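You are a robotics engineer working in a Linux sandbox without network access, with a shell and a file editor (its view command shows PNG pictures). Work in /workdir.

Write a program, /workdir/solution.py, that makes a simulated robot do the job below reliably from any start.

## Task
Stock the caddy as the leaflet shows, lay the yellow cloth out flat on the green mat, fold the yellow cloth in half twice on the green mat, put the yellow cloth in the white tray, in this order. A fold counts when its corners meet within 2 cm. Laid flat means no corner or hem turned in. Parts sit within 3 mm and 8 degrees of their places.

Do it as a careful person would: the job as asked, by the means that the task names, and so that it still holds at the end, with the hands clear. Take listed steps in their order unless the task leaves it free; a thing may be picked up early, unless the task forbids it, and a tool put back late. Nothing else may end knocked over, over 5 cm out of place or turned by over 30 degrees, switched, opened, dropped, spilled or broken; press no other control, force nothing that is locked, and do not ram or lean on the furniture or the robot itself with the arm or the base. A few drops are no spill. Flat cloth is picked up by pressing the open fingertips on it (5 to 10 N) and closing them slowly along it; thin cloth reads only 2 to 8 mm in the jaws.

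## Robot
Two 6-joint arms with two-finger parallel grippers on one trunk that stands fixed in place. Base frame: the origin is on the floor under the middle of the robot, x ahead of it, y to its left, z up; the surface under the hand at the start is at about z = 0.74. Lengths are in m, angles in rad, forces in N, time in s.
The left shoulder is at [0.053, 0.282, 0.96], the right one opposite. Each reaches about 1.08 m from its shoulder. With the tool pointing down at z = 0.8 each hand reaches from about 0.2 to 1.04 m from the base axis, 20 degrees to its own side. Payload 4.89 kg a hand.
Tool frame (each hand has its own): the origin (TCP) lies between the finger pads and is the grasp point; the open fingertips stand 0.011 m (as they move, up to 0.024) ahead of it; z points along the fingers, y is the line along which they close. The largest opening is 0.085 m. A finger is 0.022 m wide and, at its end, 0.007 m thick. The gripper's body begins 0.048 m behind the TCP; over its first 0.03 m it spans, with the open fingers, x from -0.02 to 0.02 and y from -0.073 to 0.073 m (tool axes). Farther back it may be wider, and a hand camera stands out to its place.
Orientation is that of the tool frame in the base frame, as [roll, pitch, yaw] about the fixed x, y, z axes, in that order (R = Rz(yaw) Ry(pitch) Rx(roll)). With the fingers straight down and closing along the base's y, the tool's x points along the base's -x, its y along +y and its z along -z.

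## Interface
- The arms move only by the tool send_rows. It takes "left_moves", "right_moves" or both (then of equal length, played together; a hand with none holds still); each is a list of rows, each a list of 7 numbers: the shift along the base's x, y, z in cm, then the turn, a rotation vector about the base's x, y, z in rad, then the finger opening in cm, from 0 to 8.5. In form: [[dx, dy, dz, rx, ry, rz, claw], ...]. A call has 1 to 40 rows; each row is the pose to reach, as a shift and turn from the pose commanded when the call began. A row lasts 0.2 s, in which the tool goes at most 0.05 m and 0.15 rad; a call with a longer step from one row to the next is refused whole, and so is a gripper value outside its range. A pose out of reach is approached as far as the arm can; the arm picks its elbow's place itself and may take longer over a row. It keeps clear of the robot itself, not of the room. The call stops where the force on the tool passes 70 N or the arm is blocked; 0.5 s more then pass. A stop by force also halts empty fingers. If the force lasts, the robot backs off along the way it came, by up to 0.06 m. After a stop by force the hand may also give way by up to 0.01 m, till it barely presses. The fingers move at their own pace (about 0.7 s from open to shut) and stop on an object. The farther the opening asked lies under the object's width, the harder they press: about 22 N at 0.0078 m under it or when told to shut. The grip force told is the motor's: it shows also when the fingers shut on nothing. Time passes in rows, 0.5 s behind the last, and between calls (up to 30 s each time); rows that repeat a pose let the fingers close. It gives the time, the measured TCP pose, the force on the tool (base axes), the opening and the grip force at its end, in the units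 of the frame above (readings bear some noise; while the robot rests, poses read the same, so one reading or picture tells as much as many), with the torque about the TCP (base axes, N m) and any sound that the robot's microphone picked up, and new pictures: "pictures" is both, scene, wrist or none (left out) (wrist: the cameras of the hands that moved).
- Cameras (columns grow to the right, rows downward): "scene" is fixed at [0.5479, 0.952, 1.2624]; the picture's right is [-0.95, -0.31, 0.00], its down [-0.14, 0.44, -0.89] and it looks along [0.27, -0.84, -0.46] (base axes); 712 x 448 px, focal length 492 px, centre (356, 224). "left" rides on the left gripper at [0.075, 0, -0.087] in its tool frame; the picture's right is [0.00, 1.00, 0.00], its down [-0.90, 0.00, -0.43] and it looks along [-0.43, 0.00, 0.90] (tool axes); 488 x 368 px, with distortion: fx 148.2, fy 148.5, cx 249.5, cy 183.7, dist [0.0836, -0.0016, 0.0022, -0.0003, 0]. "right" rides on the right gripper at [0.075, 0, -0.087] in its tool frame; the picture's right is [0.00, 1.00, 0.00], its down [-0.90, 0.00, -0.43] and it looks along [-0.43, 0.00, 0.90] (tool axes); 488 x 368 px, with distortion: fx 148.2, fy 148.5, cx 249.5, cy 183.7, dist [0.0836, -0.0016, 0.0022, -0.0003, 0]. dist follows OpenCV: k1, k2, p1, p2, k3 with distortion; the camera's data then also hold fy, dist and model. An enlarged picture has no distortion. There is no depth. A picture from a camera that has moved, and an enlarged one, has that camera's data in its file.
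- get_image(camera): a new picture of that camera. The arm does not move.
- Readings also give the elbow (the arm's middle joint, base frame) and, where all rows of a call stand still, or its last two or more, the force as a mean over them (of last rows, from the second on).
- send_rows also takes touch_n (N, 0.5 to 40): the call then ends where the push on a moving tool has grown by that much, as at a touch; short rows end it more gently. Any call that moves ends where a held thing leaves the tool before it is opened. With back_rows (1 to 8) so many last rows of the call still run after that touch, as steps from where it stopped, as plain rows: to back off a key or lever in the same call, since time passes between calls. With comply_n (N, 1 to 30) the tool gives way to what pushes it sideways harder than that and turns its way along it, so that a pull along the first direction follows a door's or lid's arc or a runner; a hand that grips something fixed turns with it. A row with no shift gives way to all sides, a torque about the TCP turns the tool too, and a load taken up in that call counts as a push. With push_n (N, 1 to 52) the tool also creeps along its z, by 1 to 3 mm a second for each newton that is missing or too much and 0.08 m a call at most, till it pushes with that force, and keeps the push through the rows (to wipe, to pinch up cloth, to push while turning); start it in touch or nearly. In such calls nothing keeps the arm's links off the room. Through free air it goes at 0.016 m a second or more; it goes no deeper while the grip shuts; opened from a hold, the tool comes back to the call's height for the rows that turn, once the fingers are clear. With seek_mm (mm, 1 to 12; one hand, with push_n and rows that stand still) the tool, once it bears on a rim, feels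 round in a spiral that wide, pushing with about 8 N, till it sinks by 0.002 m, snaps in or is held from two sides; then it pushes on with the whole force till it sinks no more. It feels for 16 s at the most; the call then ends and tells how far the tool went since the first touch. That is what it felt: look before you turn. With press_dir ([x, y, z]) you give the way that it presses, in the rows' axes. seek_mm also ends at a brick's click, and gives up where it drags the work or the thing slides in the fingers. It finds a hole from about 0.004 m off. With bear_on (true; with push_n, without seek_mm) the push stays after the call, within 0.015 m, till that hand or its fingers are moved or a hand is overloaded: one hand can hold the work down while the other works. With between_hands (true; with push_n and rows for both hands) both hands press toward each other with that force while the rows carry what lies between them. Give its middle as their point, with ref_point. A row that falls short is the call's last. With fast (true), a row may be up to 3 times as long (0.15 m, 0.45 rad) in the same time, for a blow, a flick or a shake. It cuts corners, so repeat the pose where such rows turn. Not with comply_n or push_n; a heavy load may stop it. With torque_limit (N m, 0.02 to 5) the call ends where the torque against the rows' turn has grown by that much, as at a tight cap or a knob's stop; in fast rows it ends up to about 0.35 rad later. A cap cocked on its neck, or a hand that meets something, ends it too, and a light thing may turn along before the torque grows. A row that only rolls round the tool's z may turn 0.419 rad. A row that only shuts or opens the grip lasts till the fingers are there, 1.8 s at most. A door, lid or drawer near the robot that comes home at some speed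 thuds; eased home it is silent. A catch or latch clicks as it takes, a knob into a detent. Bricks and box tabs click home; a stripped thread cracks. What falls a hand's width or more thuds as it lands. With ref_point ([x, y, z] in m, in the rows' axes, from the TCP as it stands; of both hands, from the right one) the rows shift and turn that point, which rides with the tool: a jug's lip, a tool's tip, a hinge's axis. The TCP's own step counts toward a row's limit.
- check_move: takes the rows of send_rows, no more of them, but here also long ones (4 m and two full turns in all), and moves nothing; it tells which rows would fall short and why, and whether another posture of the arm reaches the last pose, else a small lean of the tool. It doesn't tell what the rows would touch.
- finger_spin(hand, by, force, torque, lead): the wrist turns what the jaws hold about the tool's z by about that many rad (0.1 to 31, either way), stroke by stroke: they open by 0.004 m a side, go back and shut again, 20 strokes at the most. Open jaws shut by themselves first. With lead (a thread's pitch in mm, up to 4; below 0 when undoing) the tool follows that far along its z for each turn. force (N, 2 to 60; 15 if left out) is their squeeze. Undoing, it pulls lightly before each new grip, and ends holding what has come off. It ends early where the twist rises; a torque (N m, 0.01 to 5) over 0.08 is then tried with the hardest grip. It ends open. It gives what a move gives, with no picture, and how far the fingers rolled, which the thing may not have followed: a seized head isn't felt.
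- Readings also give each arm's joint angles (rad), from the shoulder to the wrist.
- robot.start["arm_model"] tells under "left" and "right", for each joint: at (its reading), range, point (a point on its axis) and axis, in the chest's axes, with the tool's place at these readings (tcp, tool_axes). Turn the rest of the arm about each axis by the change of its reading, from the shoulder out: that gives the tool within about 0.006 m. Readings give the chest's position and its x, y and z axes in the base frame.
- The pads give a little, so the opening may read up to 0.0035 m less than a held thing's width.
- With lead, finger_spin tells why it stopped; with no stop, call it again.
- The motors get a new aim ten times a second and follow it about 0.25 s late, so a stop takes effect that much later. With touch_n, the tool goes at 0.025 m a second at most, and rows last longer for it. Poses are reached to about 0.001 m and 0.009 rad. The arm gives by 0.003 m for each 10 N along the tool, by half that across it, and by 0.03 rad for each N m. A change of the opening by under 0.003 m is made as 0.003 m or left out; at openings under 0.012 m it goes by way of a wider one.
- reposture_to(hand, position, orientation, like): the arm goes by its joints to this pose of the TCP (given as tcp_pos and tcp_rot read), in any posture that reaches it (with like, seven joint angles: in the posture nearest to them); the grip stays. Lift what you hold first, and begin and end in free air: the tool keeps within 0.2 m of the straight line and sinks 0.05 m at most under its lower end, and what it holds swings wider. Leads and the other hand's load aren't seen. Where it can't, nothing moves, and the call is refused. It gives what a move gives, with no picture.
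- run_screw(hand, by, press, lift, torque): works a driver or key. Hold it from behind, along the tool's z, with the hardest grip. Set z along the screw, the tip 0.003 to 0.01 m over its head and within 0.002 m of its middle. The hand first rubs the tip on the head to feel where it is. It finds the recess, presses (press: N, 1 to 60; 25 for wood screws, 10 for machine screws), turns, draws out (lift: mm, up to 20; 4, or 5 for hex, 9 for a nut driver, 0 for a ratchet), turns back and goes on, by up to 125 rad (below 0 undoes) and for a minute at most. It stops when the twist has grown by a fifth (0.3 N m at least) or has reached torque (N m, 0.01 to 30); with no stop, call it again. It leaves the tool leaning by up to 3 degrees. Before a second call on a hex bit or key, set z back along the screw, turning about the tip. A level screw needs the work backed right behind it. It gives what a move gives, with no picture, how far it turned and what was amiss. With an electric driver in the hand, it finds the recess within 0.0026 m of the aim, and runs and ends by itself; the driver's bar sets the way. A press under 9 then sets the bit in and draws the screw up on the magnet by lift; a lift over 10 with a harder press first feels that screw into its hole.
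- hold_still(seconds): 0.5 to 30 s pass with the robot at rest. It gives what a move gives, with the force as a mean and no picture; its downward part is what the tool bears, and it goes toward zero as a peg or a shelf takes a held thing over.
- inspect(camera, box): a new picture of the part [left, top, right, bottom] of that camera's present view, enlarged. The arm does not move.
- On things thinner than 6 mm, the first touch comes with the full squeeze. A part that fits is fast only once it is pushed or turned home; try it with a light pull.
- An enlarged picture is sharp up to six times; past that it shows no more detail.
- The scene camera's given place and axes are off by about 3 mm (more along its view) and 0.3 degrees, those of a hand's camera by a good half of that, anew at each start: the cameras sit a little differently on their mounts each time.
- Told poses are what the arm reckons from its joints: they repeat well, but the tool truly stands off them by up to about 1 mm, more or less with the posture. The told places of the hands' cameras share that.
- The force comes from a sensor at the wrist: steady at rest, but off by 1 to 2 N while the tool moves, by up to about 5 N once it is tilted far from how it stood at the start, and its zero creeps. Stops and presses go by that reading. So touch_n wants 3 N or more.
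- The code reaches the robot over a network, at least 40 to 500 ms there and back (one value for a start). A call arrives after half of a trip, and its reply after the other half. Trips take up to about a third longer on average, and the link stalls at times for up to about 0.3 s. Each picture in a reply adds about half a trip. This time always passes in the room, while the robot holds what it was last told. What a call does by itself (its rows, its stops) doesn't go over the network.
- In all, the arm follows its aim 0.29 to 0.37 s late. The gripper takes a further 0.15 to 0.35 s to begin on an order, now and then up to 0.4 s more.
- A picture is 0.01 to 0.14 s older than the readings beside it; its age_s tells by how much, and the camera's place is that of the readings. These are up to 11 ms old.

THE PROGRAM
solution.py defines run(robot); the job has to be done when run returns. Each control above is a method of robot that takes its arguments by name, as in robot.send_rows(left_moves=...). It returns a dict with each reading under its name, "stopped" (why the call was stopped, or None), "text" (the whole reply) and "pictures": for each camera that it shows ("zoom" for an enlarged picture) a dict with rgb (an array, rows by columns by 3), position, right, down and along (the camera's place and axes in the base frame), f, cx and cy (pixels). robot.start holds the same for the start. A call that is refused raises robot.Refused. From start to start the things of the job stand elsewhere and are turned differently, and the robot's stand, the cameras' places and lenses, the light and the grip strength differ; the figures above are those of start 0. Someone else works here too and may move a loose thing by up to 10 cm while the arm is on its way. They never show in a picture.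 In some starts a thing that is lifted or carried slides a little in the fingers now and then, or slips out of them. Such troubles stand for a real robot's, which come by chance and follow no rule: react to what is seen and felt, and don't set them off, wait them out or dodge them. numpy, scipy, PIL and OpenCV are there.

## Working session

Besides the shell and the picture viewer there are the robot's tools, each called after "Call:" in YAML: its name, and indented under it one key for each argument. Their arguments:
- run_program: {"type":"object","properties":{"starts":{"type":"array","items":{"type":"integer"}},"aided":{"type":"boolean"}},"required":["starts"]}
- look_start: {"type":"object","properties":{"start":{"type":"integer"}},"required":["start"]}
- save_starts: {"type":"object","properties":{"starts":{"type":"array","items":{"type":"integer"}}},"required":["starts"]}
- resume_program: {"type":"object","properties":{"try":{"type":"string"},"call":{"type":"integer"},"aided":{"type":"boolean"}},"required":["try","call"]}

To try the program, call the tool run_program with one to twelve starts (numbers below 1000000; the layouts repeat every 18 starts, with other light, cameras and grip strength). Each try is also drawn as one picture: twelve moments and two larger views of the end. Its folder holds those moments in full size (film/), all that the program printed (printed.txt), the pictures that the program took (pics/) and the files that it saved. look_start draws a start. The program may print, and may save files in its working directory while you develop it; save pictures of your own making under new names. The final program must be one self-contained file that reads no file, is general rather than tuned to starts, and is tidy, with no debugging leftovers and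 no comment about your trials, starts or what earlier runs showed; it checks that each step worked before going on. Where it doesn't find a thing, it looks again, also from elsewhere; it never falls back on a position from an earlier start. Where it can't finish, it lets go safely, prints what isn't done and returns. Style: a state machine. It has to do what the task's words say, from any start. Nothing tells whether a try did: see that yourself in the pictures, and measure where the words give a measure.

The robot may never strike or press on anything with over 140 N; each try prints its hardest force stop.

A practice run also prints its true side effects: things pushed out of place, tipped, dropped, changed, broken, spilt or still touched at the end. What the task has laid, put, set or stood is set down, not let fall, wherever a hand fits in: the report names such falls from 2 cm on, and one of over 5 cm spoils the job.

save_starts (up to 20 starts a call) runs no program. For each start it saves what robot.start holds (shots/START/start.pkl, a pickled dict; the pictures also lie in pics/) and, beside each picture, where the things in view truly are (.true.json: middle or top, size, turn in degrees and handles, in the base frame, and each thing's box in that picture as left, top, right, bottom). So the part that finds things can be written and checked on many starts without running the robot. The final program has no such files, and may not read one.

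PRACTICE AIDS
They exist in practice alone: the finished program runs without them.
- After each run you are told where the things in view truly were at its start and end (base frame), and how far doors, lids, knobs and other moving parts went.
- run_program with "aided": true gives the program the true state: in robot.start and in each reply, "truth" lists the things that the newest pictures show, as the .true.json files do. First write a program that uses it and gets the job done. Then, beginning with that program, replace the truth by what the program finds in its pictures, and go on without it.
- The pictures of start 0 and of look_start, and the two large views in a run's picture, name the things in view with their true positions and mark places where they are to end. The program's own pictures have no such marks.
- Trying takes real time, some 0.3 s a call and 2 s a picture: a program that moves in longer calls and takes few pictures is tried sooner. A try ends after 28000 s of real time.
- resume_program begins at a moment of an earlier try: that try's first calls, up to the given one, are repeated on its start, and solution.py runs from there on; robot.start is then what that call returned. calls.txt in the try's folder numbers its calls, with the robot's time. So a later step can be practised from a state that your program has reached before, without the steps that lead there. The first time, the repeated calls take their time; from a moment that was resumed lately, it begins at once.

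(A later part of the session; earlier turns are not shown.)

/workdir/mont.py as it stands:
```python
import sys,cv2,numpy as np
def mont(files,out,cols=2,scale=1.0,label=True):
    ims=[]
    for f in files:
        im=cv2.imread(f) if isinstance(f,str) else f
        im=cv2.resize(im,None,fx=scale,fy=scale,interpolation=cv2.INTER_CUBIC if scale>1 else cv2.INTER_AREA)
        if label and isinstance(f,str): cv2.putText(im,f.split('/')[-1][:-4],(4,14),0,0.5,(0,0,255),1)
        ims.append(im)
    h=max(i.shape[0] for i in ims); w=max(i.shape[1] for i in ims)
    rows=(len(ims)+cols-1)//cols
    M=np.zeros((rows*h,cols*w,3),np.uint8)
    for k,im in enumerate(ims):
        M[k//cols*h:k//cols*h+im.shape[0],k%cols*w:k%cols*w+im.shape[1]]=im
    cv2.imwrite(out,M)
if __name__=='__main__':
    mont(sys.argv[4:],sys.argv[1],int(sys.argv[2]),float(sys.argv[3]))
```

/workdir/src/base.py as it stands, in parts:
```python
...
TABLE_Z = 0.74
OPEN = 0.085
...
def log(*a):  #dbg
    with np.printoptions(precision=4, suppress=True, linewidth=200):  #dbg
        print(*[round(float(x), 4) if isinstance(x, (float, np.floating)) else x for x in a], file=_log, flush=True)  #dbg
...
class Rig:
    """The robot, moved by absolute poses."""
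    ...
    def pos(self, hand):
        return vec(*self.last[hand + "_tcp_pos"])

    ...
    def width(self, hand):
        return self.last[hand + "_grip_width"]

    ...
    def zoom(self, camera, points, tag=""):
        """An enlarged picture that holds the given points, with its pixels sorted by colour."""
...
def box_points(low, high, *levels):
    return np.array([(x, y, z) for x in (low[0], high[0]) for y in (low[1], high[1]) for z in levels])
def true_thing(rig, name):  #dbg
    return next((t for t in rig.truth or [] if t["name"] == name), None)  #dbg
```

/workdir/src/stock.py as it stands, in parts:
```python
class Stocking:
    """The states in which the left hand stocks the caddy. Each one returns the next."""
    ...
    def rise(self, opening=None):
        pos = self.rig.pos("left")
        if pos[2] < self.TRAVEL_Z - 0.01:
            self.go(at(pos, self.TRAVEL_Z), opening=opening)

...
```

```bash
cd /workdir && cat src/base.py
```

```text
import copy
import math
import pickle, time  #dbg

import cv2
import numpy as np
from scipy import ndimage, optimize
from scipy.spatial.transform import Rotation

HANDS = ("left", "right")
SIDES = {"left": 1, "right": -1}
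TABLE_Z = 0.74
OPEN = 0.085
TIP = 0.0235            # the fingertips stand this far ahead of the TCP when nearly shut
CAMERA_IN_TOOL = np.array([0.075, 0.0, -0.087])
UP = np.array([0.0, 0.0, 1.0])


_log = open("log.txt", "w")  #dbg
def log(*a):  #dbg
    with np.printoptions(precision=4, suppress=True, linewidth=200):  #dbg
        print(*[round(float(x), 4) if isinstance(x, (float, np.floating)) else x for x in a], file=_log, flush=True)  #dbg
class Failure(Exception):
    """A step could not be done."""


# ---------------------------------------------------------------- geometry

def vec(*values):
    return np.array(values, float)


def at(xy, z):
    return vec(xy[0], xy[1], z)


def length(v):
    return float(np.linalg.norm(v))


def unit(v):
    return np.asarray(v, float) / max(length(v), 1e-9)


def heading(angle):
    return vec(math.cos(angle), math.sin(angle))


def bearing(v):
    return math.atan2(v[1], v[0])


def across(v):
    return vec(-v[1], v[0])


def wrap(angle, period=2 * math.pi):
    return (angle + period / 2) % period - period / 2


def turn(rotvec):
    return Rotation.from_rotvec(np.asarray(rotvec, float)).as_matrix()


def turn_between(a, b):
    return Rotation.from_matrix(b @ a.T).as_rotvec()


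def tool(yaw=0.0, pitch=0.0):
    """Fingers down, closing across the heading `yaw` and leaning toward it by `pitch`."""
    return turn([0, 0, yaw]) @ turn([0, -pitch, 0]) @ np.diag([-1.0, 1.0, -1.0])


def leaned(rot, toward, angle):
    """The orientation `rot` with its fingers swung toward a level direction."""
    return turn(angle * unit(vec(toward[1], -toward[0], 0))) @ rot


def fingertip(opening):
    """How far the fingertips stand ahead of the TCP at an opening."""
    return 0.024 - 0.057 + math.sqrt(0.057 ** 2 - (opening / 2 - 0.007) ** 2)


def finger_hull(opening):
    """Points on one finger and its links, in the tool frame."""
    half, tip = opening / 2, fingertip(opening)
    side = [(half, tip, 0.011), (half + 0.007, tip, 0.011), (half + 0.013, tip - 0.008, 0.011),
            (half + 0.014, tip - 0.02, 0.011), (half + 0.016, tip - 0.036, 0.014), (half + 0.03, tip - 0.044, 0.008),
            (half + 0.031, tip - 0.054, 0.008), (0.067, -0.068, 0.008), (half + 0.004, tip - 0.042, 0.02)]
    return np.array([(s * x, y, z) for y, z, x in side for s in (-1, 0, 1)])


def hand_hull(opening):
    """Points on the fingers, the palm, the box beside it and the camera, in the tool frame."""
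    finger = finger_hull(opening)
    boxes = [box_points((-0.02, -0.04), (0.02, 0.04), -0.065), box_points((-0.035, -0.015), (0.035, 0.015), -0.062),
             box_points((-0.058, -0.017), (-0.04, 0.017), -0.078), box_points((0.062, -0.014), (0.09, 0.014), -0.078),
             box_points((0.08, -0.014), (0.099, 0.014), -0.1)]
    return np.vstack([finger, finger * (1, -1, 1), *boxes])


# ---------------------------------------------------------------- pictures

class View:
    """A picture with its camera's geometry."""

    def __init__(self, picture):
        self.rgb = picture.get("rgb")
        self.position = vec(*picture["position"])
        self.axes = np.array([picture["right"], picture["down"], picture["along"]], float)
        self.focal = vec(picture["f"], picture.get("fy", picture["f"]))
        self.centre = vec(picture["cx"], picture["cy"])
        self.dist = picture.get("dist")

    def pixels(self, points):
        local = (np.asarray(points, float) - self.position) @ self.axes.T
        xy = local[..., :2] / np.maximum(local[..., 2:], 1e-3)
        if self.dist is not None:
            k1, k2, p1, p2 = self.dist[:4]
            xy = np.clip(xy, -3, 3)
            x, y = xy[..., 0], xy[..., 1]
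            r2 = x * x + y * y
            gain = 1 + k1 * r2 + k2 * r2 * r2
            xy = np.stack([x * gain + 2 * p1 * x * y + p2 * (r2 + 2 * x * x),
                           y * gain + p1 * (r2 + 2 * y * y) + 2 * p2 * x * y], -1)
        return xy * self.focal + self.centre - 0.5

    def rays(self, pixels):
        xy = (np.asarray(pixels, float) + 0.5 - self.centre) / self.focal
        if self.dist is not None:
            xy = cv2.undistortPoints(xy.reshape(-1, 1, 2), np.eye(3), vec(*self.dist)).reshape(xy.shape)
        return np.concatenate([xy, np.ones_like(xy[..., :1])], -1) @ self.axes

    def on_level(self, pixels, z):
        rays = self.rays(pixels)
        return self.position + rays * ((z - self.position[2]) / np.minimum(rays[..., 2:], -1e-3))

    def sample(self, points, layer=None):
        """The picture, or a layer drawn from it, at a grid of points; zero where they lie outside it."""
        uv = self.pixels(points).astype(np.float32)
        return cv2.remap(self.rgb if layer is None else layer, uv[..., 0], uv[..., 1], cv2.INTER_LINEAR)

    def shifted(self, error):
        """This view from a camera that is off by a shift and a turn, both in its own axes."""
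        view = copy.copy(self)
        view.position, view.axes = self.position + error[:3] @ self.axes, turn(error[3:]).T @ self.axes
        return view


class Chart:
    """A picture redrawn as a plan of one level: rows run along x, columns along y."""

    def __init__(self, view, low, high, z, cell=0.001):
        self.view, self.low, self.cell, self.z = view, vec(*low), cell, z
        xs, ys = (np.arange(a, b, cell) for a, b in zip(low, high))
        self.points = np.stack([*np.meshgrid(xs, ys, indexing="ij"), np.full((len(xs), len(ys)), z)], -1)
        self.rgb = view.sample(self.points)

    def outline(self, mask):
        """The outer edge of the largest patch of `mask`, as points of the base frame."""
        contours, _ = cv2.findContours(mask.astype(np.uint8), cv2.RETR_EXTERNAL, cv2.CHAIN_APPROX_NONE)
        if not contours:
            return None
        return self.low + max(contours, key=cv2.contourArea)[:, 0, ::-1] * self.cell


# ---------------------------------------------------------------- the robot

class Rig:
    """The robot, moved by absolute poses."""

    UPPER_ARM, FOREARM, WRIST_SIDE, WRIST_LINK, WRIST_TO_TCP = 0.425, 0.392, 0.134, 0.1, 0.242

    def __init__(self, robot):
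        self.robot = robot
        self.last = robot.start
        self.grip = {h: min(OPEN, self.width(h)) for h in HANDS}
        chest = vec(*robot.start["chest position"])
        self.shoulder = {h: chest + robot.start["arm_model"][h]["point"][0] for h in HANDS}
        self.ranges = {h: np.delete(robot.start["arm_model"][h]["range"], 2, 0) for h in HANDS}
        self.lens = {h: View(robot.start["pictures"][h]) for h in HANDS}
        self.mount = {h: self.lens[h].axes @ self.rot(h) for h in HANDS}
        self.error = {h: np.zeros(6) for h in HANDS}
        self.palette = {h: Palette(self.lens[h], SIDES[h]) for h in HANDS}
        self.scene = View(robot.start["pictures"]["scene"])  #dbg
        self.calls, self.truth = 0, robot.start.get("truth")  #dbg

    def pos(self, hand):
        return vec(*self.last[hand + "_tcp_pos"])

    def rot(self, hand):
        return Rotation.from_euler("xyz", self.last[hand + "_tcp_rot"]).as_matrix()

    def width(self, hand):
        return self.last[hand + "_grip_width"]

    def force(self, hand):
        return vec(*self.last[hand + "_contact_force"])

    def joints(self, hand, pos, rot):
        """The six joint angles for a pose, in the posture that the arm starts in; None out of reach."""
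        side = -SIDES[hand]
        centre = pos - self.WRIST_TO_TCP * rot[:, 2] - self.shoulder[hand]
        swing = bearing(centre) - math.asin(side * self.WRIST_SIDE / max(length(centre[:2]), 0.15))
        ahead, normal = at(heading(swing), 0), at(across(heading(swing)), 0)
        link = unit(np.cross(rot[:, 2], normal))
        wrist = centre - self.WRIST_LINK * link - side * self.WRIST_SIDE * normal
        a, b, span = self.UPPER_ARM, self.FOREARM, length(wrist)
        if not 0.1 < span < a + b - 0.008:
            return None
        elbow = math.acos((span ** 2 - a * a - b * b) / (2 * a * b))
        lift = math.atan2(wrist @ ahead, wrist[2]) - math.atan2(b * math.sin(elbow), a + b * math.cos(elbow))
        return vec(swing, lift, elbow, lift + elbow + math.atan2(link[2], link @ ahead),
                   math.acos(side * rot[:, 2] @ normal), math.atan2(rot[:, 1] @ link, -rot[:, 0] @ link))

    def reaches(self, hand, pos, rot):
        angles = self.joints(hand, pos, rot)
        low, high = self.ranges[hand].T
        return angles is not None and bool(np.all((angles > low + 0.05) & (angles < high - 0.05)))

    def within_reach(self, hand, pos, rot):
        """The orientation nearest to `rot`, leaning outward, in which the hand reaches `pos`."""
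        outward = (pos - self.shoulder[hand])[:2]
        for angle in np.arange(0, 1.0, 0.02):
            if self.reaches(hand, pos, leaned(rot, outward, angle)):
                return leaned(rot, outward, angle)
        return rot

    def move(self, step=0.045, swing=0.13, grip_step=1.0, hold=0, **options):
        """Takes left= and right= lists of (position, orientation, opening); None keeps a value."""
        ways = {h: options.pop(h) for h in HANDS if h in options}
        now = {h: (self.pos(h), self.rot(h), self.grip[h]) for h in ways}
        base = dict(now)
        path = {h: [] for h in ways}
        for goals in zip(*ways.values()):
            goal = {h: tuple(a if b is None else b for a, b in zip(now[h], g)) for h, g in zip(ways, goals)}
            spin = {h: turn_between(now[h][1], goal[h][1]) for h in ways}
            count = max(1, *(math.ceil(max(length(goal[h][0] - now[h][0]) / step, length(spin[h]) / swing,
                                           abs(goal[h][2] - now[h][2]) / grip_step) - 1e-6) for h in ways))
            for h in ways:
                (p, r, g), (p1, _, g1) = now[h], goal[h]
                path[h] += [(p + t * (p1 - p), turn(t * spin[h]) @ r, g + t * (g1 - g))
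                            for t in np.arange(1, count + 1) / count]
            now = goal
        for h in ways:
            path[h] += path[h][-1:] * hold
        for first in range(0, len(path[next(iter(ways))]), 40):
            rows = {}
            for h in ways:
                part = path[h][first:first + 40]
                rows[h + "_moves"] = [[*map(float, 100 * (p - base[h][0])), *map(float, turn_between(base[h][1], r)),
                                       float(np.clip(100 * g, 0, 100 * OPEN))] for p, r, g in part]
                base[h], self.grip[h] = part[-1], part[-1][2]
            self.last = self.robot.send_rows(**rows, **options)
            self.note(ways)  #dbg
            if self.last["stopped"]:
                break
        return self.last["stopped"]

    def note(self, hands):  #dbg
        self.calls += 1; L = self.last  #dbg
        extra = [l[:150] for l in L["text"].split("\n") if not l.startswith(("left_", "right_", "chest", "time", "left joints", "right joints"))]  #dbg
        log(f"  #{self.calls} t={L['time']}", *[f"{h[0]}:{L[h+'_tcp_pos']} F{L[h+'_contact_force']} w{L[h+'_grip_width']} g{L[h+'_finger_force']}" for h in hands], *extra)  #dbg
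    def camera(self, hand, pos=None, rot=None):
        """The hand's camera, without a picture, at the present or a given pose."""
        pos, rot = (self.pos(hand), self.rot(hand)) if pos is None else (pos, rot)
        lens, axes = self.lens[hand], self.mount[hand] @ rot.T
        return View(dict(position=pos + rot @ CAMERA_IN_TOOL, right=axes[0], down=axes[1], along=axes[2],
                         f=lens.focal[0], fy=lens.focal[1], cx=lens.centre[0], cy=lens.centre[1], dist=lens.dist))

    def zoom(self, camera, points, tag=""):
        """An enlarged picture that holds the given points, with its pixels sorted by colour."""
        view = self.scene if camera == "scene" else self.camera(camera)
        size = vec(*(self.scene if camera == "scene" else self.lens[camera]).rgb.shape[1::-1])
        uv = np.clip(view.pixels(points).reshape(-1, 2), 0, size)
        middle = (uv.min(0) + uv.max(0)) / 2
        half = size / 2 * np.clip((np.ptp(uv, axis=0) / size).max(), 1 / 6, 1)
        middle = np.clip(middle, half, size - half)
        reply = self.robot.inspect(camera=camera, box=[int(round(v)) for v in (*(middle - half), *(middle + half))])
        self.calls += 1; self.truth = reply.get("truth")  #dbg
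        pickle.dump(dict(pic=reply["pictures"]["zoom"], truth=self.truth, camera=camera, error=self.error.get(camera), last={k: v for k, v in self.last.items() if k not in ("pictures", "truth")}), open(f"z{self.calls:03d}_{tag}.pkl", "wb"))  #dbg
        log(f"  #{self.calls} zoom {camera} {tag}")  #dbg
        if camera == "scene": return None  #dbg
        view = View(reply["pictures"]["zoom"]).shifted(self.error[camera])
        view.clear = np.ones(view.rgb.shape[:2], np.float32)
        for side in (1, -1):
            finger = finger_hull(self.width(camera)) * (1.15, side, 1)
            outline = view.pixels(self.pos(camera) + finger[finger[:, 2] > -0.06] @ self.rot(camera).T)
            cv2.fillConvexPoly(view.clear, cv2.convexHull(np.int32(outline)), 0)
        view.clear = cv2.erode(view.clear, np.ones((7, 7)))
        view.shares = {name: share * view.clear for name, share in self.palette[camera].shares(view.rgb).items()}
        return view


def box_points(low, high, *levels):
    return np.array([(x, y, z) for x in (low[0], high[0]) for y in (low[1], high[1]) for z in levels])
def true_thing(rig, name):  #dbg
    return next((t for t in rig.truth or [] if t["name"] == name), None)  #dbg
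```

```bash
cd /workdir && cat src/colour.py src/items.py
```

```text
# ---------------------------------------------------------------- colours

class Palette:
    """Sorts a camera's pixels by their tint against the bare bench."""

    # log red/green, log blue/green, log brightness; spread of the hue, spread of the brightness
    TINTS = {
        "bench": (0.0, 0.0, -0.2, 0.09, 0.3), "floor": (-0.08, 0.12, -0.8, 0.09, 0.3),
        "white": (-0.05, 0.1, 0.27, 0.08, 0.1), "black": (-0.04, 0.07, -1.8, 0.15, 0.4),
        "mat": (-0.46, -0.03, -0.4, 0.1, 0.3), "green": (-0.6, -0.31, -0.65, 0.13, 0.4),
        "orange": (0.53, -0.45, -0.3, 0.13, 0.4), "red": (0.76, 0.03, -0.58, 0.14, 0.4),
        "blue": (-0.45, 0.6, -0.53, 0.15, 0.4), "yellow": (0.05, -0.68, -0.35, 0.15, 0.45),
        "pink": (0.34, 0.2, -0.2, 0.11, 0.35), "purple": (0.33, 0.65, -0.55, 0.14, 0.4),
    }

    def __init__(self, view, side):
        ys = sorted((0.2 * side, 0.55 * side))
        pixels = Chart(view, (0.66, ys[0]), (1.0, ys[1]), TABLE_Z, 0.003).rgb.reshape(-1, 3)
        self.bench = np.median(pixels[pixels.min(1) > 45], 0).astype(np.float32)

    def tint(self, rgb):
        shade = np.log((rgb.astype(np.float32) + 8) / (self.bench + 8))
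        return np.stack([shade[..., 0] - shade[..., 1], shade[..., 2] - shade[..., 1], shade.mean(-1)], -1)

    def shares(self, rgb):
        """For each colour, how likely each pixel is to be of it."""
        tint = self.tint(rgb)
        odds = {name: np.exp(-0.5 * (((tint - np.float32(mean)) / np.float32([hue, hue, light])) ** 2).sum(-1))
                for name, (*mean, hue, light) in self.TINTS.items()}
        total = sum(odds.values()) + 1e-6
        return {name: value / total for name, value in odds.items()}


# ---------------------------------------------------------------- the things to stock

CIRCLE = np.array([heading(a) for a in np.arange(24) * math.pi / 12])
PACK = np.array([(3.5, 1), (-3.5, 1), (-3.5, -1), (3.5, -1)])
CADDY_Z, POCKET_Z = 0.768, 0.746
CADDY_HALF = vec(0.065, 0.1225)


class Item:
    """One thing of the set. Its shape is a stack of bands, (colour, height, radius, height, radius, ...) in mm."""

    def __init__(self, name, colour, pocket, grip, width, bands, section=CIRCLE):
        self.name, self.colour, self.section = name, colour, section
        self.pocket, self.grip, self.width = vec(*pocket) / 1000, grip / 1000, width / 1000
        self.bands = [(band[0].split(), vec(*band[1:]).reshape(-1, 2) / 1000) for band in bands]
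        self.profile = np.vstack([profile for _, profile in self.bands])
        self.height, self.radius = self.profile.max(0)
        self.round = section is CIRCLE
        self.foot, self.yaw, self.stocked = None, 0.0, False

    def rings(self, profile, foot, yaw):
        points = np.array([[(*(r * p), z) for p in self.section] for z, r in profile])
        return foot + points @ turn(yaw * UP).T

    def posts(self, foot=None, yaw=None):
        """Upright cylinders (x, y, radius, top) that enclose it."""
        foot, yaw = (self.foot, self.yaw) if foot is None else (foot, yaw)
        if not self.round:
            return [(*(foot[:2] + s * heading(yaw)), 0.0115, foot[2] + self.height)
                    for s in np.linspace(-0.029, 0.029, 7)]
        levels = np.linspace(0.01, self.height, 12)
        return [(*foot[:2], r, foot[2] + z) for z, r in zip(levels, np.interp(levels - 0.003, *self.profile.T))]

    def search(self, views, others):
        """The place on the bench that looks most like it in all the views, and how well it does."""
        grid = np.stack(np.meshgrid(np.arange(0.54, 1.04, 0.004), np.arange(-0.2, 0.74, 0.004), indexing="ij"), -1)
        probes = [vec(*(0.65 * r * offset), TABLE_Z + z)
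                  for colours, profile in self.bands if self.colour in colours
                  for z, r in (profile[0] * 0.7 + profile[1] * 0.3, profile[-1])
                  for offset in CIRCLE[::8]]
        points = np.dstack([grid, np.zeros(grid.shape[:2])])
        hits, seen = sum(view.sample(points + probe, np.dstack([view.shares[self.colour], view.clear]))
                         for view in views for probe in probes).transpose(2, 0, 1)
        score = cv2.GaussianBlur(hits / np.maximum(seen, 1.8 * len(probes)), (0, 0), 1)
        for other in others:
            score[np.linalg.norm(grid - other.foot[:2], axis=-1) < other.radius + self.radius + 0.004] = 0
        best = np.unravel_index(score.argmax(), score.shape)
        return at(grid[best], TABLE_Z), float(score[best])

    def match(self, view, foot, yaw):
        """How well its drawn shape covers pixels of its colours: the sum, and the share, of them."""
        uv = [view.pixels(self.rings(profile, foot, yaw)).reshape(-1, 2) for _, profile in self.bands]
        size = vec(*view.rgb.shape[1::-1])
        low = np.clip(np.floor(np.vstack(uv).min(0)) - 2, 0, size - 2).astype(int)
        high = np.clip(np.ceil(np.vstack(uv).max(0)) + 3, low + 1, size).astype(int)
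        window = np.s_[low[1]:high[1], low[0]:high[0]]
        cover, agree = np.zeros((2, *(high - low)[::-1]), np.float32)
        for (colours, _), points in zip(self.bands, uv):
            fine = np.zeros(3 * (high - low)[::-1], np.uint8)
            cv2.fillConvexPoly(fine, cv2.convexHull(np.int32(((points - low) * 3 + 1) * 16)), 255, shift=4)
            band = cv2.resize(fine, tuple(high - low), interpolation=cv2.INTER_AREA) / np.float32(255)
            cover += band * (1 - cover)
            agree += band * (sum(view.shares[c][window] for c in colours) - agree)
        cover *= view.clear[window]
        return float((agree - 0.5 * cover).sum()), float(agree.sum() / (cover.sum() + 1))

    def fit(self, view, foot, yaw):
        """Refines its place from one view; gives the foot, the yaw and the share of agreeing pixels."""
        def pose(step):
            return foot + at(step[:2], 0) / 1000, yaw + (0 if self.round else step[2] / 30)

        if not self.round:
            yaw = max(yaw + np.arange(0, math.pi, 0.13), key=lambda a: self.match(view, foot, a)[0])
        count = 2 if self.round else 3
        step = optimize.minimize(lambda s: -self.match(view, *pose(s))[0], np.zeros(count), method="Nelder-Mead",
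                                 options=dict(initial_simplex=np.vstack([np.zeros(count), 4 * np.eye(count)]),
                                              xatol=0.05, fatol=np.inf, maxfev=150)).x
        return *pose(step), self.match(view, *pose(step))[1]


def cleaning_set():
    """The set in the leaflet's order; pockets are given from the caddy's middle, with x ahead."""
    def dropper(name, colour, y):
        return Item(name, colour, (32.1, y), 32, 32, [
            (colour, 0, 16, 14, 16), (colour + " white bench", 14, 16, 37, 16), (colour, 37, 16, 49, 16, 60, 8),
            (colour, 61, 9.5, 75, 9.5), (colour, 75, 4.5, 90, 1.8)])

    return [
        Item("air blower", "orange", (32.1, 84.4), 46, 52, [
            ("black", 0, 17, 20, 17), ("orange", 20, 17, 32, 23.5, 48, 26, 64, 23, 78, 14.5, 86, 6),
            ("black", 86, 6, 125, 2)]),
        dropper("acetone dropper", "red", 14.6),
        dropper("alcohol dropper", "blue", -42.1),
        Item("swab tube", "green", (32.1, -95.8), 40, 25, [
            ("green", 0, 12.5, 38, 12.5), ("green white bench", 38, 12.5, 58, 12.5), ("green", 58, 12.5, 80, 12.5),
            ("white", 80, 13.5, 95, 13.5)]),
        Item("inspection loupe", "black", (-32.1, 91.3), 30, 32.5, [
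            ("black", 0, 20, 26, 20, 29, 16.3), ("black", 29, 16.3, 46, 16.3), ("black floor mat", 46, 12, 46, 12)]),
        Item("lens tissue pack", "yellow", (-32.1, 17.6), 34, 20, [("yellow", 0, 10, 62, 10)], PACK),
        Item("finger cot tub", "pink", (-32.1, -52.1), 30, 32, [
            ("pink", 0, 15, 40, 15), ("pink", 40, 16, 50, 16), ("pink white", 50, 13, 50, 13)]),
        Item("lens brush", "purple", (-32.1, -99.8), 29, 21, [
            ("purple", 0, 9, 3, 10.5, 25, 10.5, 53, 8), ("bench white", 53, 7.7, 66, 7.7),
            ("black", 66, 7.7, 82, 10, 90, 6)]),
    ]


class Caddy:
    """Found by the coloured rings round its pockets."""

    def __init__(self, items, palette):
        self.items, self.palette = items, palette
        self.middle, self.yaw = None, 0.0

    def pocket(self, item):
        return at(self.middle, CADDY_Z) + turn(self.yaw * UP) @ at(item.pocket, 0)

    def corners(self, margin):
        return box_points(self.middle - CADDY_HALF - margin, self.middle + CADDY_HALF + margin, CADDY_Z)

    def responses(self, chart):
        """For each item, how much each place of the chart looks like the middle of its ring."""
        tint = self.palette.tint(chart.rgb)
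        reach = int(0.05 / chart.cell)
        x, y = np.mgrid[-reach:reach + 1, -reach:reach + 1] * chart.cell
        for item in (item for item in self.items if not item.stocked):
            outside = np.hypot(x, y) - item.bands[0][1][:2, 1].max()
            if not item.round:
                cos, sin = heading(self.yaw)
                outside = np.maximum(abs(x * cos + y * sin) - 0.01, abs(y * cos - x * sin) - 0.035)
            ring, beside = (np.exp(-0.5 * ((outside - gap) / 0.0006) ** 2) for gap in (0.0041, 0.0068))
            inside = np.exp(-0.5 * ((outside - 0.0018) / 0.0004) ** 2)
            kernel = ring / ring.sum() - 0.5 * (beside / beside.sum() + inside / inside.sum())
            colour, white = (vec(*Palette.TINTS[name][:3]) * (1, 1, 0.5) for name in (item.colour, "white"))
            nearness = -np.linalg.norm(tint * (1, 1, 0.5) - colour, axis=-1) / length(white - colour)
            yield item, cv2.filter2D(np.float32(nearness), -1, np.float32(kernel))

    def search(self, view):
        chart = Chart(view, (0.62, -0.02), (1.14, 0.7), CADDY_Z, 0.0015)
        maps = [(item, cv2.dilate(response, np.ones((3, 3)))) for item, response in self.responses(chart)]
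        best = 0
        for yaw in np.arange(-0.6, 0.6, 0.025):
            shifts = [np.rint((turn(yaw * UP)[:2, :2] @ item.pocket) / chart.cell).astype(int) for item, _ in maps]
            total = sum(np.roll(response, -shift, (0, 1)) for (_, response), shift in zip(maps, shifts))
            if total.max() > best:
                best, self.yaw = total.max(), yaw
                self.middle = chart.points[np.unravel_index(total.argmax(), total.shape)][:2]

    def rings(self, view):
        """The middles of the rings that show clearly near where they are expected."""
        chart = Chart(view, self.middle - CADDY_HALF - 0.03, self.middle + CADDY_HALF + 0.03, CADDY_Z, 0.0005)
        found = {}
        for item, response in self.responses(chart):
            response[np.linalg.norm(chart.points - self.pocket(item), axis=-1) > 0.007] = 0
            peak = np.maximum(response - 0.7 * response.max(), 0)
            log('   ring', item.colour, response.max()) if LOUD else 0  #dbg
            if response.max() > 0.3:
                found[item] = np.tensordot(peak, chart.points, 2) / peak.sum()
        return found

    def settle(self, rings):
        """Moves the caddy's pose onto measured rings."""
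        seen, drawn = np.array([p[:2] for p in rings.values()]), np.array([item.pocket for item in rings])
        if len(rings) > 2:
            a, b = drawn - drawn.mean(0), seen - seen.mean(0)
            self.yaw = math.atan2(np.sum(a[:, 0] * b[:, 1] - a[:, 1] * b[:, 0]), np.sum(a * b))
        self.middle = seen.mean(0) - turn(self.yaw * UP)[:2, :2] @ drawn.mean(0)
LOUD = False  #dbg
```

```bash
cd /workdir && cat src/stock.py; cat build.py; cat zz.py; cat zr.py; cat dev.py
```

```text
class Stocking:
    """The states in which the left hand stocks the caddy. Each one returns the next."""

    TRAVEL_Z = 0.93         # the TCP's height for passing over everything
    CARRY_Z = 0.882         # the same for the foot of a carried thing

    def __init__(self, rig):
        self.rig = rig
        self.items = cleaning_set()
        self.caddy = Caddy(self.items, rig.palette["left"])
        self.yaw = self.pitch = 0.0
        self.item = self.plan = None
        self.calibrated = self.surveyed = False

    def go(self, pos, yaw=None, pitch=None, opening=None, **options):
        """Moves the TCP in a line, turning by way of the front, where the wrist is free."""
        rig, start = self.rig, self.rig.pos("left")
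        yaw, pitch = self.yaw if yaw is None else yaw, self.pitch if pitch is None else pitch
        count = max(1, math.ceil(abs(yaw - self.yaw) / 0.8))
        way = []
        for t in np.arange(1, count + 1) / count:
            place = start + t * (pos - start)
            rot = tool(self.yaw + t * (yaw - self.yaw), self.pitch + t * (pitch - self.pitch))
            way.append((place, rig.within_reach("left", place, rot), opening))
        self.yaw, self.pitch = yaw, pitch
        stop = rig.move(left=way, **options)
        if stop and "touch_n" not in options:
            raise Failure(stop)
        return stop

    def rise(self, opening=None):
        pos = self.rig.pos("left")
        if pos[2] < self.TRAVEL_Z - 0.01:
            self.go(at(pos, self.TRAVEL_Z), opening=opening)

    def clearance(self, tcps, rots, opening, beside):
        """For each pose of the hand, its least distance from all but the thing `beside`."""
        points = tcps[:, None] + np.einsum("nij,kj->nki", rots, hand_hull(opening))
        posts = np.array([post for item in self.items if item is not beside and item.foot is not None
                          for post in item.posts()] or [(0, 0, 0, 0)])
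        outside = np.linalg.norm(points[:, :, None, :2] - posts[:, :2], axis=-1) - posts[:, 2]
        above = points[:, :, None, 2] - posts[:, 3]
        gaps = np.where(above > 0, np.hypot(np.maximum(outside, 0), above), outside).min((1, 2))
        local = (points[..., :2] - self.caddy.middle) @ turn(self.caddy.yaw * UP)[:2, :2]
        over_caddy = (abs(local) < CADDY_HALF + 0.004).all(-1)
        floor = (points[..., 2] - np.where(over_caddy, CADDY_Z, TABLE_Z)).min(1)
        return np.minimum(gaps, 3 * floor)

    def grip_point(self, item, foot, rot):
        """Where the TCP is when the hand, turned as `rot`, holds the item standing at `foot`."""
        dip = 0.011 * abs(rot[2, 0])
        reach = fingertip(item.width) - 0.008
        return foot + (item.grip + dip + 0.008 * -rot[2, 2]) * UP - reach * rot[:, 2]

    def plan_grip(self, item):
        """The pitch, and the yaws for taking and for putting, that leave the hand the most room."""
        goal = at(self.caddy.pocket(item), POCKET_Z)
        ends = [(item.foot, item.yaw, 0.014, self.yaw), (goal, self.caddy.yaw + math.pi / 2, 0.008, 0.0)]
        plans = []
        for pitch in (0, 0.15, -0.15, 0.3, -0.3, 0.45, -0.45):
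            choices = []
            for foot, along, play, _ in ends:
                yaws = np.arange(-2.7, 2.71, 0.15) if item.round else wrap(along + vec(0, math.pi))
                rots = np.array([tool(yaw, pitch) for yaw in yaws])
                tcps = np.array([self.grip_point(item, foot, rot) for rot in rots])
                gaps = np.minimum(self.clearance(tcps, rots, item.width + play, item), 0.012)
                fits = [self.rig.reaches("left", p, r) and self.rig.reaches("left", p + 0.06 * UP, r)
                        for p, r in zip(tcps, rots)]
                choices.append((yaws, np.where(fits, gaps, -1)))
            (take, take_gaps), (put, put_gaps) = choices
            gaps = np.minimum.outer(take_gaps, put_gaps)
            worth = (gaps + 0.2 * np.add.outer(take_gaps, put_gaps) - 0.005 * abs(pitch)
                     - 0.0005 * (abs(np.subtract.outer(take, put)) + abs(take)[:, None]))
            i, j = np.unravel_index(worth.argmax(), worth.shape)
            plans.append((worth[i, j], gaps[i, j], pitch, take[i], put[j]))
        _, gap, *plan = max(plans)
        log('PLAN', item.name, gap, np.array(plan))  #dbg
        self.gap = gap  #dbg
        if gap < -0.001:
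            raise Failure(f"no room to handle the {item.name}")
        return plan

    def calibrate(self):
        """Finds how the hand's camera sits on its mount, from the caddy's rings seen at three yaws."""
        rig, caddy = self.rig, self.caddy
        sights = []
        for yaw in (0.0, 1.4, -1.4):
            self.go(at(caddy.middle - (0.05, 0), self.TRAVEL_Z), yaw, 0.0, OPEN, hold=1)
            view = rig.zoom("left", caddy.corners(0.005), "calib")
            sights += [(view, item, view.pixels(point)) for item, point in caddy.rings(view).items()]
        if len(sights) < 12:
            raise Failure("the caddy's rings don't show")

        def misfit(x):
            caddy.middle, caddy.yaw = x[6:8], x[8]
            misses = [(view.shifted(x[:6]).on_level(pixel, CADDY_Z) - caddy.pocket(item))[:2] / 0.0003
                      for view, item, pixel in sights]
            return np.concatenate([*misses, x[:3] / 0.002, x[3:6] / 0.004])

        best = optimize.least_squares(misfit, vec(*np.zeros(6), *caddy.middle, caddy.yaw), x_scale=0.001, loss="soft_l1")
        log('CALIB', len(sights), best.x * 1000, np.abs(misfit(best.x)).max())  #dbg
        rig.error["left"], caddy.middle, caddy.yaw = best.x[:6], best.x[6:8], best.x[8]
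        self.calibrated = True

    def survey(self):
        """Looks over the bench from three places for the caddy and all that isn't in it yet."""
        rig, views = self.rig, []
        self.rise()
        for x, y in ((0.72, 0.12), (0.7, 0.52), (0.86, 0.33)):
            self.go(vec(x, y, 1.02), 0.0, 0.0, OPEN, hold=1)
            views.append(rig.zoom("left", box_points((0.6, y - 0.27), (1.0, y + 0.27), TABLE_Z), "survey"))
        if not self.calibrated:
            self.caddy.search(views[-1])
        found = [item for item in self.items if item.stocked]
        for item in sorted(self.items, key=lambda item: item.colour == "black"):
            if not item.stocked:
                foot, score = item.search(views, found)
                nearest = min(views, key=lambda view: length(view.position - foot))
                item.foot, item.yaw, share = item.fit(nearest, foot, item.yaw)
                log('FOUND', item.name, score, share, off(rig, item))  #dbg
                found.append(item)
        if not self.calibrated:
            self.calibrate()
        self.surveyed = True
        return self.locate

    def locate(self):
        """Measures the next thing from straight above."""
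        rig = self.rig
        item = self.item = next((item for item in self.items if not item.stocked), None)
        if item is None:
            return self.inspect
        yaw = self.plan_grip(item)[1]
        self.rise()
        self.go(at(item.foot[:2] + 0.07 * heading(yaw), self.TRAVEL_Z), yaw, 0.0, OPEN, hold=1)
        if not self.surveyed:
            view = rig.zoom("left", box_points(item.foot - 0.2, item.foot + 0.2, TABLE_Z), "around")
            for other in self.items:
                if not other.stocked and length(other.foot - item.foot) < 0.2:
                    share = other.match(view, other.foot, other.yaw)[1]
                    log('  near', other.name, share)  #dbg
                    if share < 0.3:
                        return self.survey
        self.surveyed = False
        view = rig.zoom("left", box_points(item.foot - 0.05, item.foot + 0.05, TABLE_Z + item.height / 2), "top")
        item.foot, item.yaw, share = item.fit(view, item.foot, item.yaw)
        log('TOP', item.name, share, off(rig, item))  #dbg
        if share < 0.5:
            raise Failure(f"the {item.name} isn't where it was")
        return self.take

    def take(self):
        rig, item = self.rig, self.item
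        pitch, yaw, _ = self.plan = self.plan_grip(item)
        grip = self.grip_point(item, item.foot, tool(yaw, pitch))
        opening = item.width + 0.014
        self.go(at(grip, 0.905), yaw, pitch, opening)
        self.go(at(grip, TABLE_Z + item.height + 0.04), hold=1)
        view = rig.zoom("left", box_points(item.foot - 0.035, item.foot + 0.035, TABLE_Z, TABLE_Z + item.height), "pre")
        foot, _, share = item.fit(view, item.foot, item.yaw)
        log('PRE', share, (foot - item.foot) * 1000)  #dbg
        if share < 0.5 or length(foot - item.foot) > 0.004:
            raise Failure(f"the {item.name} has moved")
        if self.go(grip, touch_n=6, hold=1):
            raise Failure(f"something is in the way at the {item.name}")
        rig.move(left=[(None, None, item.width - 0.012)], hold=2)
        log('GRIP', rig.width("left"))  #dbg
        if abs(rig.width("left") - item.width) > 0.008:
            raise Failure(f"missed the {item.name}")
        return self.put

    def put(self):
        rig, item, caddy = self.rig, self.item, self.caddy
        pitch, _, yaw = self.plan
        lift = self.CARRY_Z - TABLE_Z

        def holding(z):
            return self.grip_point(item, at(caddy.pocket(item), z), tool(yaw, pitch))

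        def foot_z():
            return rig.pos("left")[2] - holding(0)[2]

        self.go(rig.pos("left") + lift * UP, step=0.03)
        self.go(holding(self.CARRY_Z), yaw, step=0.035, hold=1)
        rings = caddy.rings(rig.zoom("left", caddy.corners(0), "rings"))
        before = caddy.pocket(item)  #dbg
        if rings:
            caddy.settle(rings)
        log('RINGS', len(rings), (caddy.pocket(item) - before) * 1000, caddy.yaw)  #dbg
        if not item.round:
            yaw += wrap(caddy.yaw + math.pi / 2 - yaw, math.pi)
        self.go(holding(CADDY_Z + 0.06), yaw)
        self.go(holding(CADDY_Z + 0.012), step=0.025, hold=1)
        rig.zoom("left", box_points(caddy.pocket(item) - 0.035, caddy.pocket(item) + 0.035, CADDY_Z, CADDY_Z + 0.06), "hover"); log('HOVER', true_thing(rig, item.name), caddy.pocket(item))  #dbg
        self.go(holding(POCKET_Z - 0.003), step=0.003, touch_n=5)
        log('DOWN', foot_z(), rig.force('left'))  #dbg
        if foot_z() > POCKET_Z + 0.008:
            rig.move(left=[(None, None, None)], hold=4, push_n=9, seek_mm=5, press_dir=[0, 0, -1])
            log('SEEK', foot_z(), (rig.pos('left') - holding(foot_z())) * 1000)  #dbg
        if foot_z() > POCKET_Z + 0.012:
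            raise Failure(f"the {item.name} doesn't go into its pocket")
        rig.move(left=[(None, None, item.width + 0.008)], hold=1)
        item.foot, item.yaw, item.stocked = at(caddy.pocket(item), POCKET_Z), caddy.yaw + math.pi / 2, True
        self.rise()
        return self.locate

    def inspect(self):
        self.go(at(self.caddy.middle - (0.05, 0), 1.0), 0.0, 0.0, OPEN, hold=1)
        view = self.rig.zoom("left", self.caddy.corners(0.04), "stocked")
        for item in self.items:
            log('CHECK', item.name, item.match(view, item.foot, item.yaw)[1], off(self.rig, item), true_thing(self.rig, item.name))  #dbg
def off(rig, item):  #dbg
    t = true_thing(rig, item.name)  #dbg
    return None if t is None else (np.round((item.foot[:2] - t['centre'][:2]) * 1000, 1), None if item.round else round(wrap(math.degrees(item.yaw) - t['yaw'], 180), 1))  #dbg
import sys,re
final='--final' in sys.argv
parts=[a for a in sys.argv[1:] if not a.startswith('--')]
txt='\n\n'.join(open(f'src/{p}.py').read() for p in parts)
if final:
    txt='\n'.join(l for l in txt.split('\n') if not l.rstrip().endswith('#dbg'))
    txt=re.sub(r'\n{4,}','\n\n\n',txt)
open('solution.py','w').write(txt)
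compile(txt,'solution.py','exec')
print('built',len(txt.split('\n')),'lines')
# zz.py run cols width starts(comma) tags(comma|all)
import sys,glob,pickle,cv2,numpy as np
from mont import mont
run,cols,W=sys.argv[1],int(sys.argv[2]),int(sys.argv[3]); ims=[]
tags=sys.argv[5].split(',') if len(sys.argv)>5 else None
for s in sys.argv[4].split(','):
    for f in sorted(glob.glob(f'runs/{run}_start{s}/z*.pkl')):
        tag=f.split('/')[-1][5:-4]
        if tags and tag not in tags: continue
        im=pickle.load(open(f,'rb'))['pic']['rgb'][:,:,::-1].copy()
        if im.shape[1]>500: im=im[:,62:650]
        im=cv2.resize(im,(W,int(W*0.762)),interpolation=cv2.INTER_AREA)
        cv2.putText(im,f"{s} {f.split('/')[-1][1:-4]}",(3,14),0,0.5,(0,0,255),2); ims.append(im)
mont(ims,'tmp/m.png',cols,1.0)
# zr.py run width starts tags : one row per start, first/last picture of each tag (tag or tag- for last, tag:n)
import sys,glob,pickle,cv2,numpy as np
run,W=sys.argv[1],int(sys.argv[2]); rows=[]; H=int(W*0.762)
for s in sys.argv[3].split(','):
    row=[]
    for tag in sys.argv[4].split(','):
        name,_,k=tag.partition(':')
        fs=sorted(glob.glob(f'runs/{run}_start{s}/z*_{name}.pkl')); k=int(k or 0)
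        if not -len(fs)<=k<len(fs): row.append(np.zeros((H,W,3),np.uint8)); continue
        f=fs[k]; im=pickle.load(open(f,'rb'))['pic']['rgb'][:,:,::-1].copy()
        if im.shape[1]>500: im=im[:,62:650]
        im=cv2.resize(im,(W,H),interpolation=cv2.INTER_AREA)
        cv2.putText(im,f"{s} {f.split('/')[-1][1:-4]}",(3,14),0,0.45,(0,0,255),1); row.append(im)
    rows.append(np.hstack(row))
n=int(sys.argv[5]) if len(sys.argv)>5 else 1
while len(rows)%n: rows.append(rows[0]*0)
cv2.imwrite('tmp/m.png',np.vstack([np.hstack(rows[i:i+n]) for i in range(0,len(rows),n)]))
import pickle,glob,json,sys,numpy as np,cv2
from mont import mont
def load(*parts):
    src='\n'.join(open(f'/workdir/src/{p}.py').read() for p in parts).replace('open("log.txt", "w")','open("/dev/null","w")')
    return src
def start(s): return pickle.load(open(f'/workdir/shots/{s}/start.pkl','rb'))
def things(s):
    out={}
    for f in sorted(glob.glob(f'/workdir/shots/{s}/pics/*.true.json')):
        d=json.load(open(f))
        for t in (d if isinstance(d,list) else d['things']): out.setdefault(t['name'],{}).update(t)
    return out
```

```bash
cd /workdir && cat > src/exp20.py <<'EOF'


def run(robot):
    rig = Rig(robot)
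    job = Stocking(rig)
    state, fails = job.survey, 0
    while state and fails < 6:
        log("STATE", state.__name__, job.item.name if job.item else "", rig.last["time"])
        try:
            state = state()
        except Failure as why:
            fails += 1
            log("FAIL", state.__name__, why)
            print("FAIL", state.__name__, why)
            rig.zoom("left", box_points(rig.pos("left") - 0.15, rig.pos("left") + 0.15, TABLE_Z), "fail")
            rig.zoom("scene", box_points(rig.pos("left") - 0.2, rig.pos("left") + 0.2, TABLE_Z, 0.9), "failscene")
            log("TRUTH", true_thing(rig, job.item.name) if job.item else None)
            if state.__name__ == "put" and rig.width("left") > 0.01:
                return
            job.rise(OPEN)
            state = job.survey
    print("time", rig.last["time"])
EOF
python3 build.py base colour items stock exp20
```

```text
built 748 lines
```

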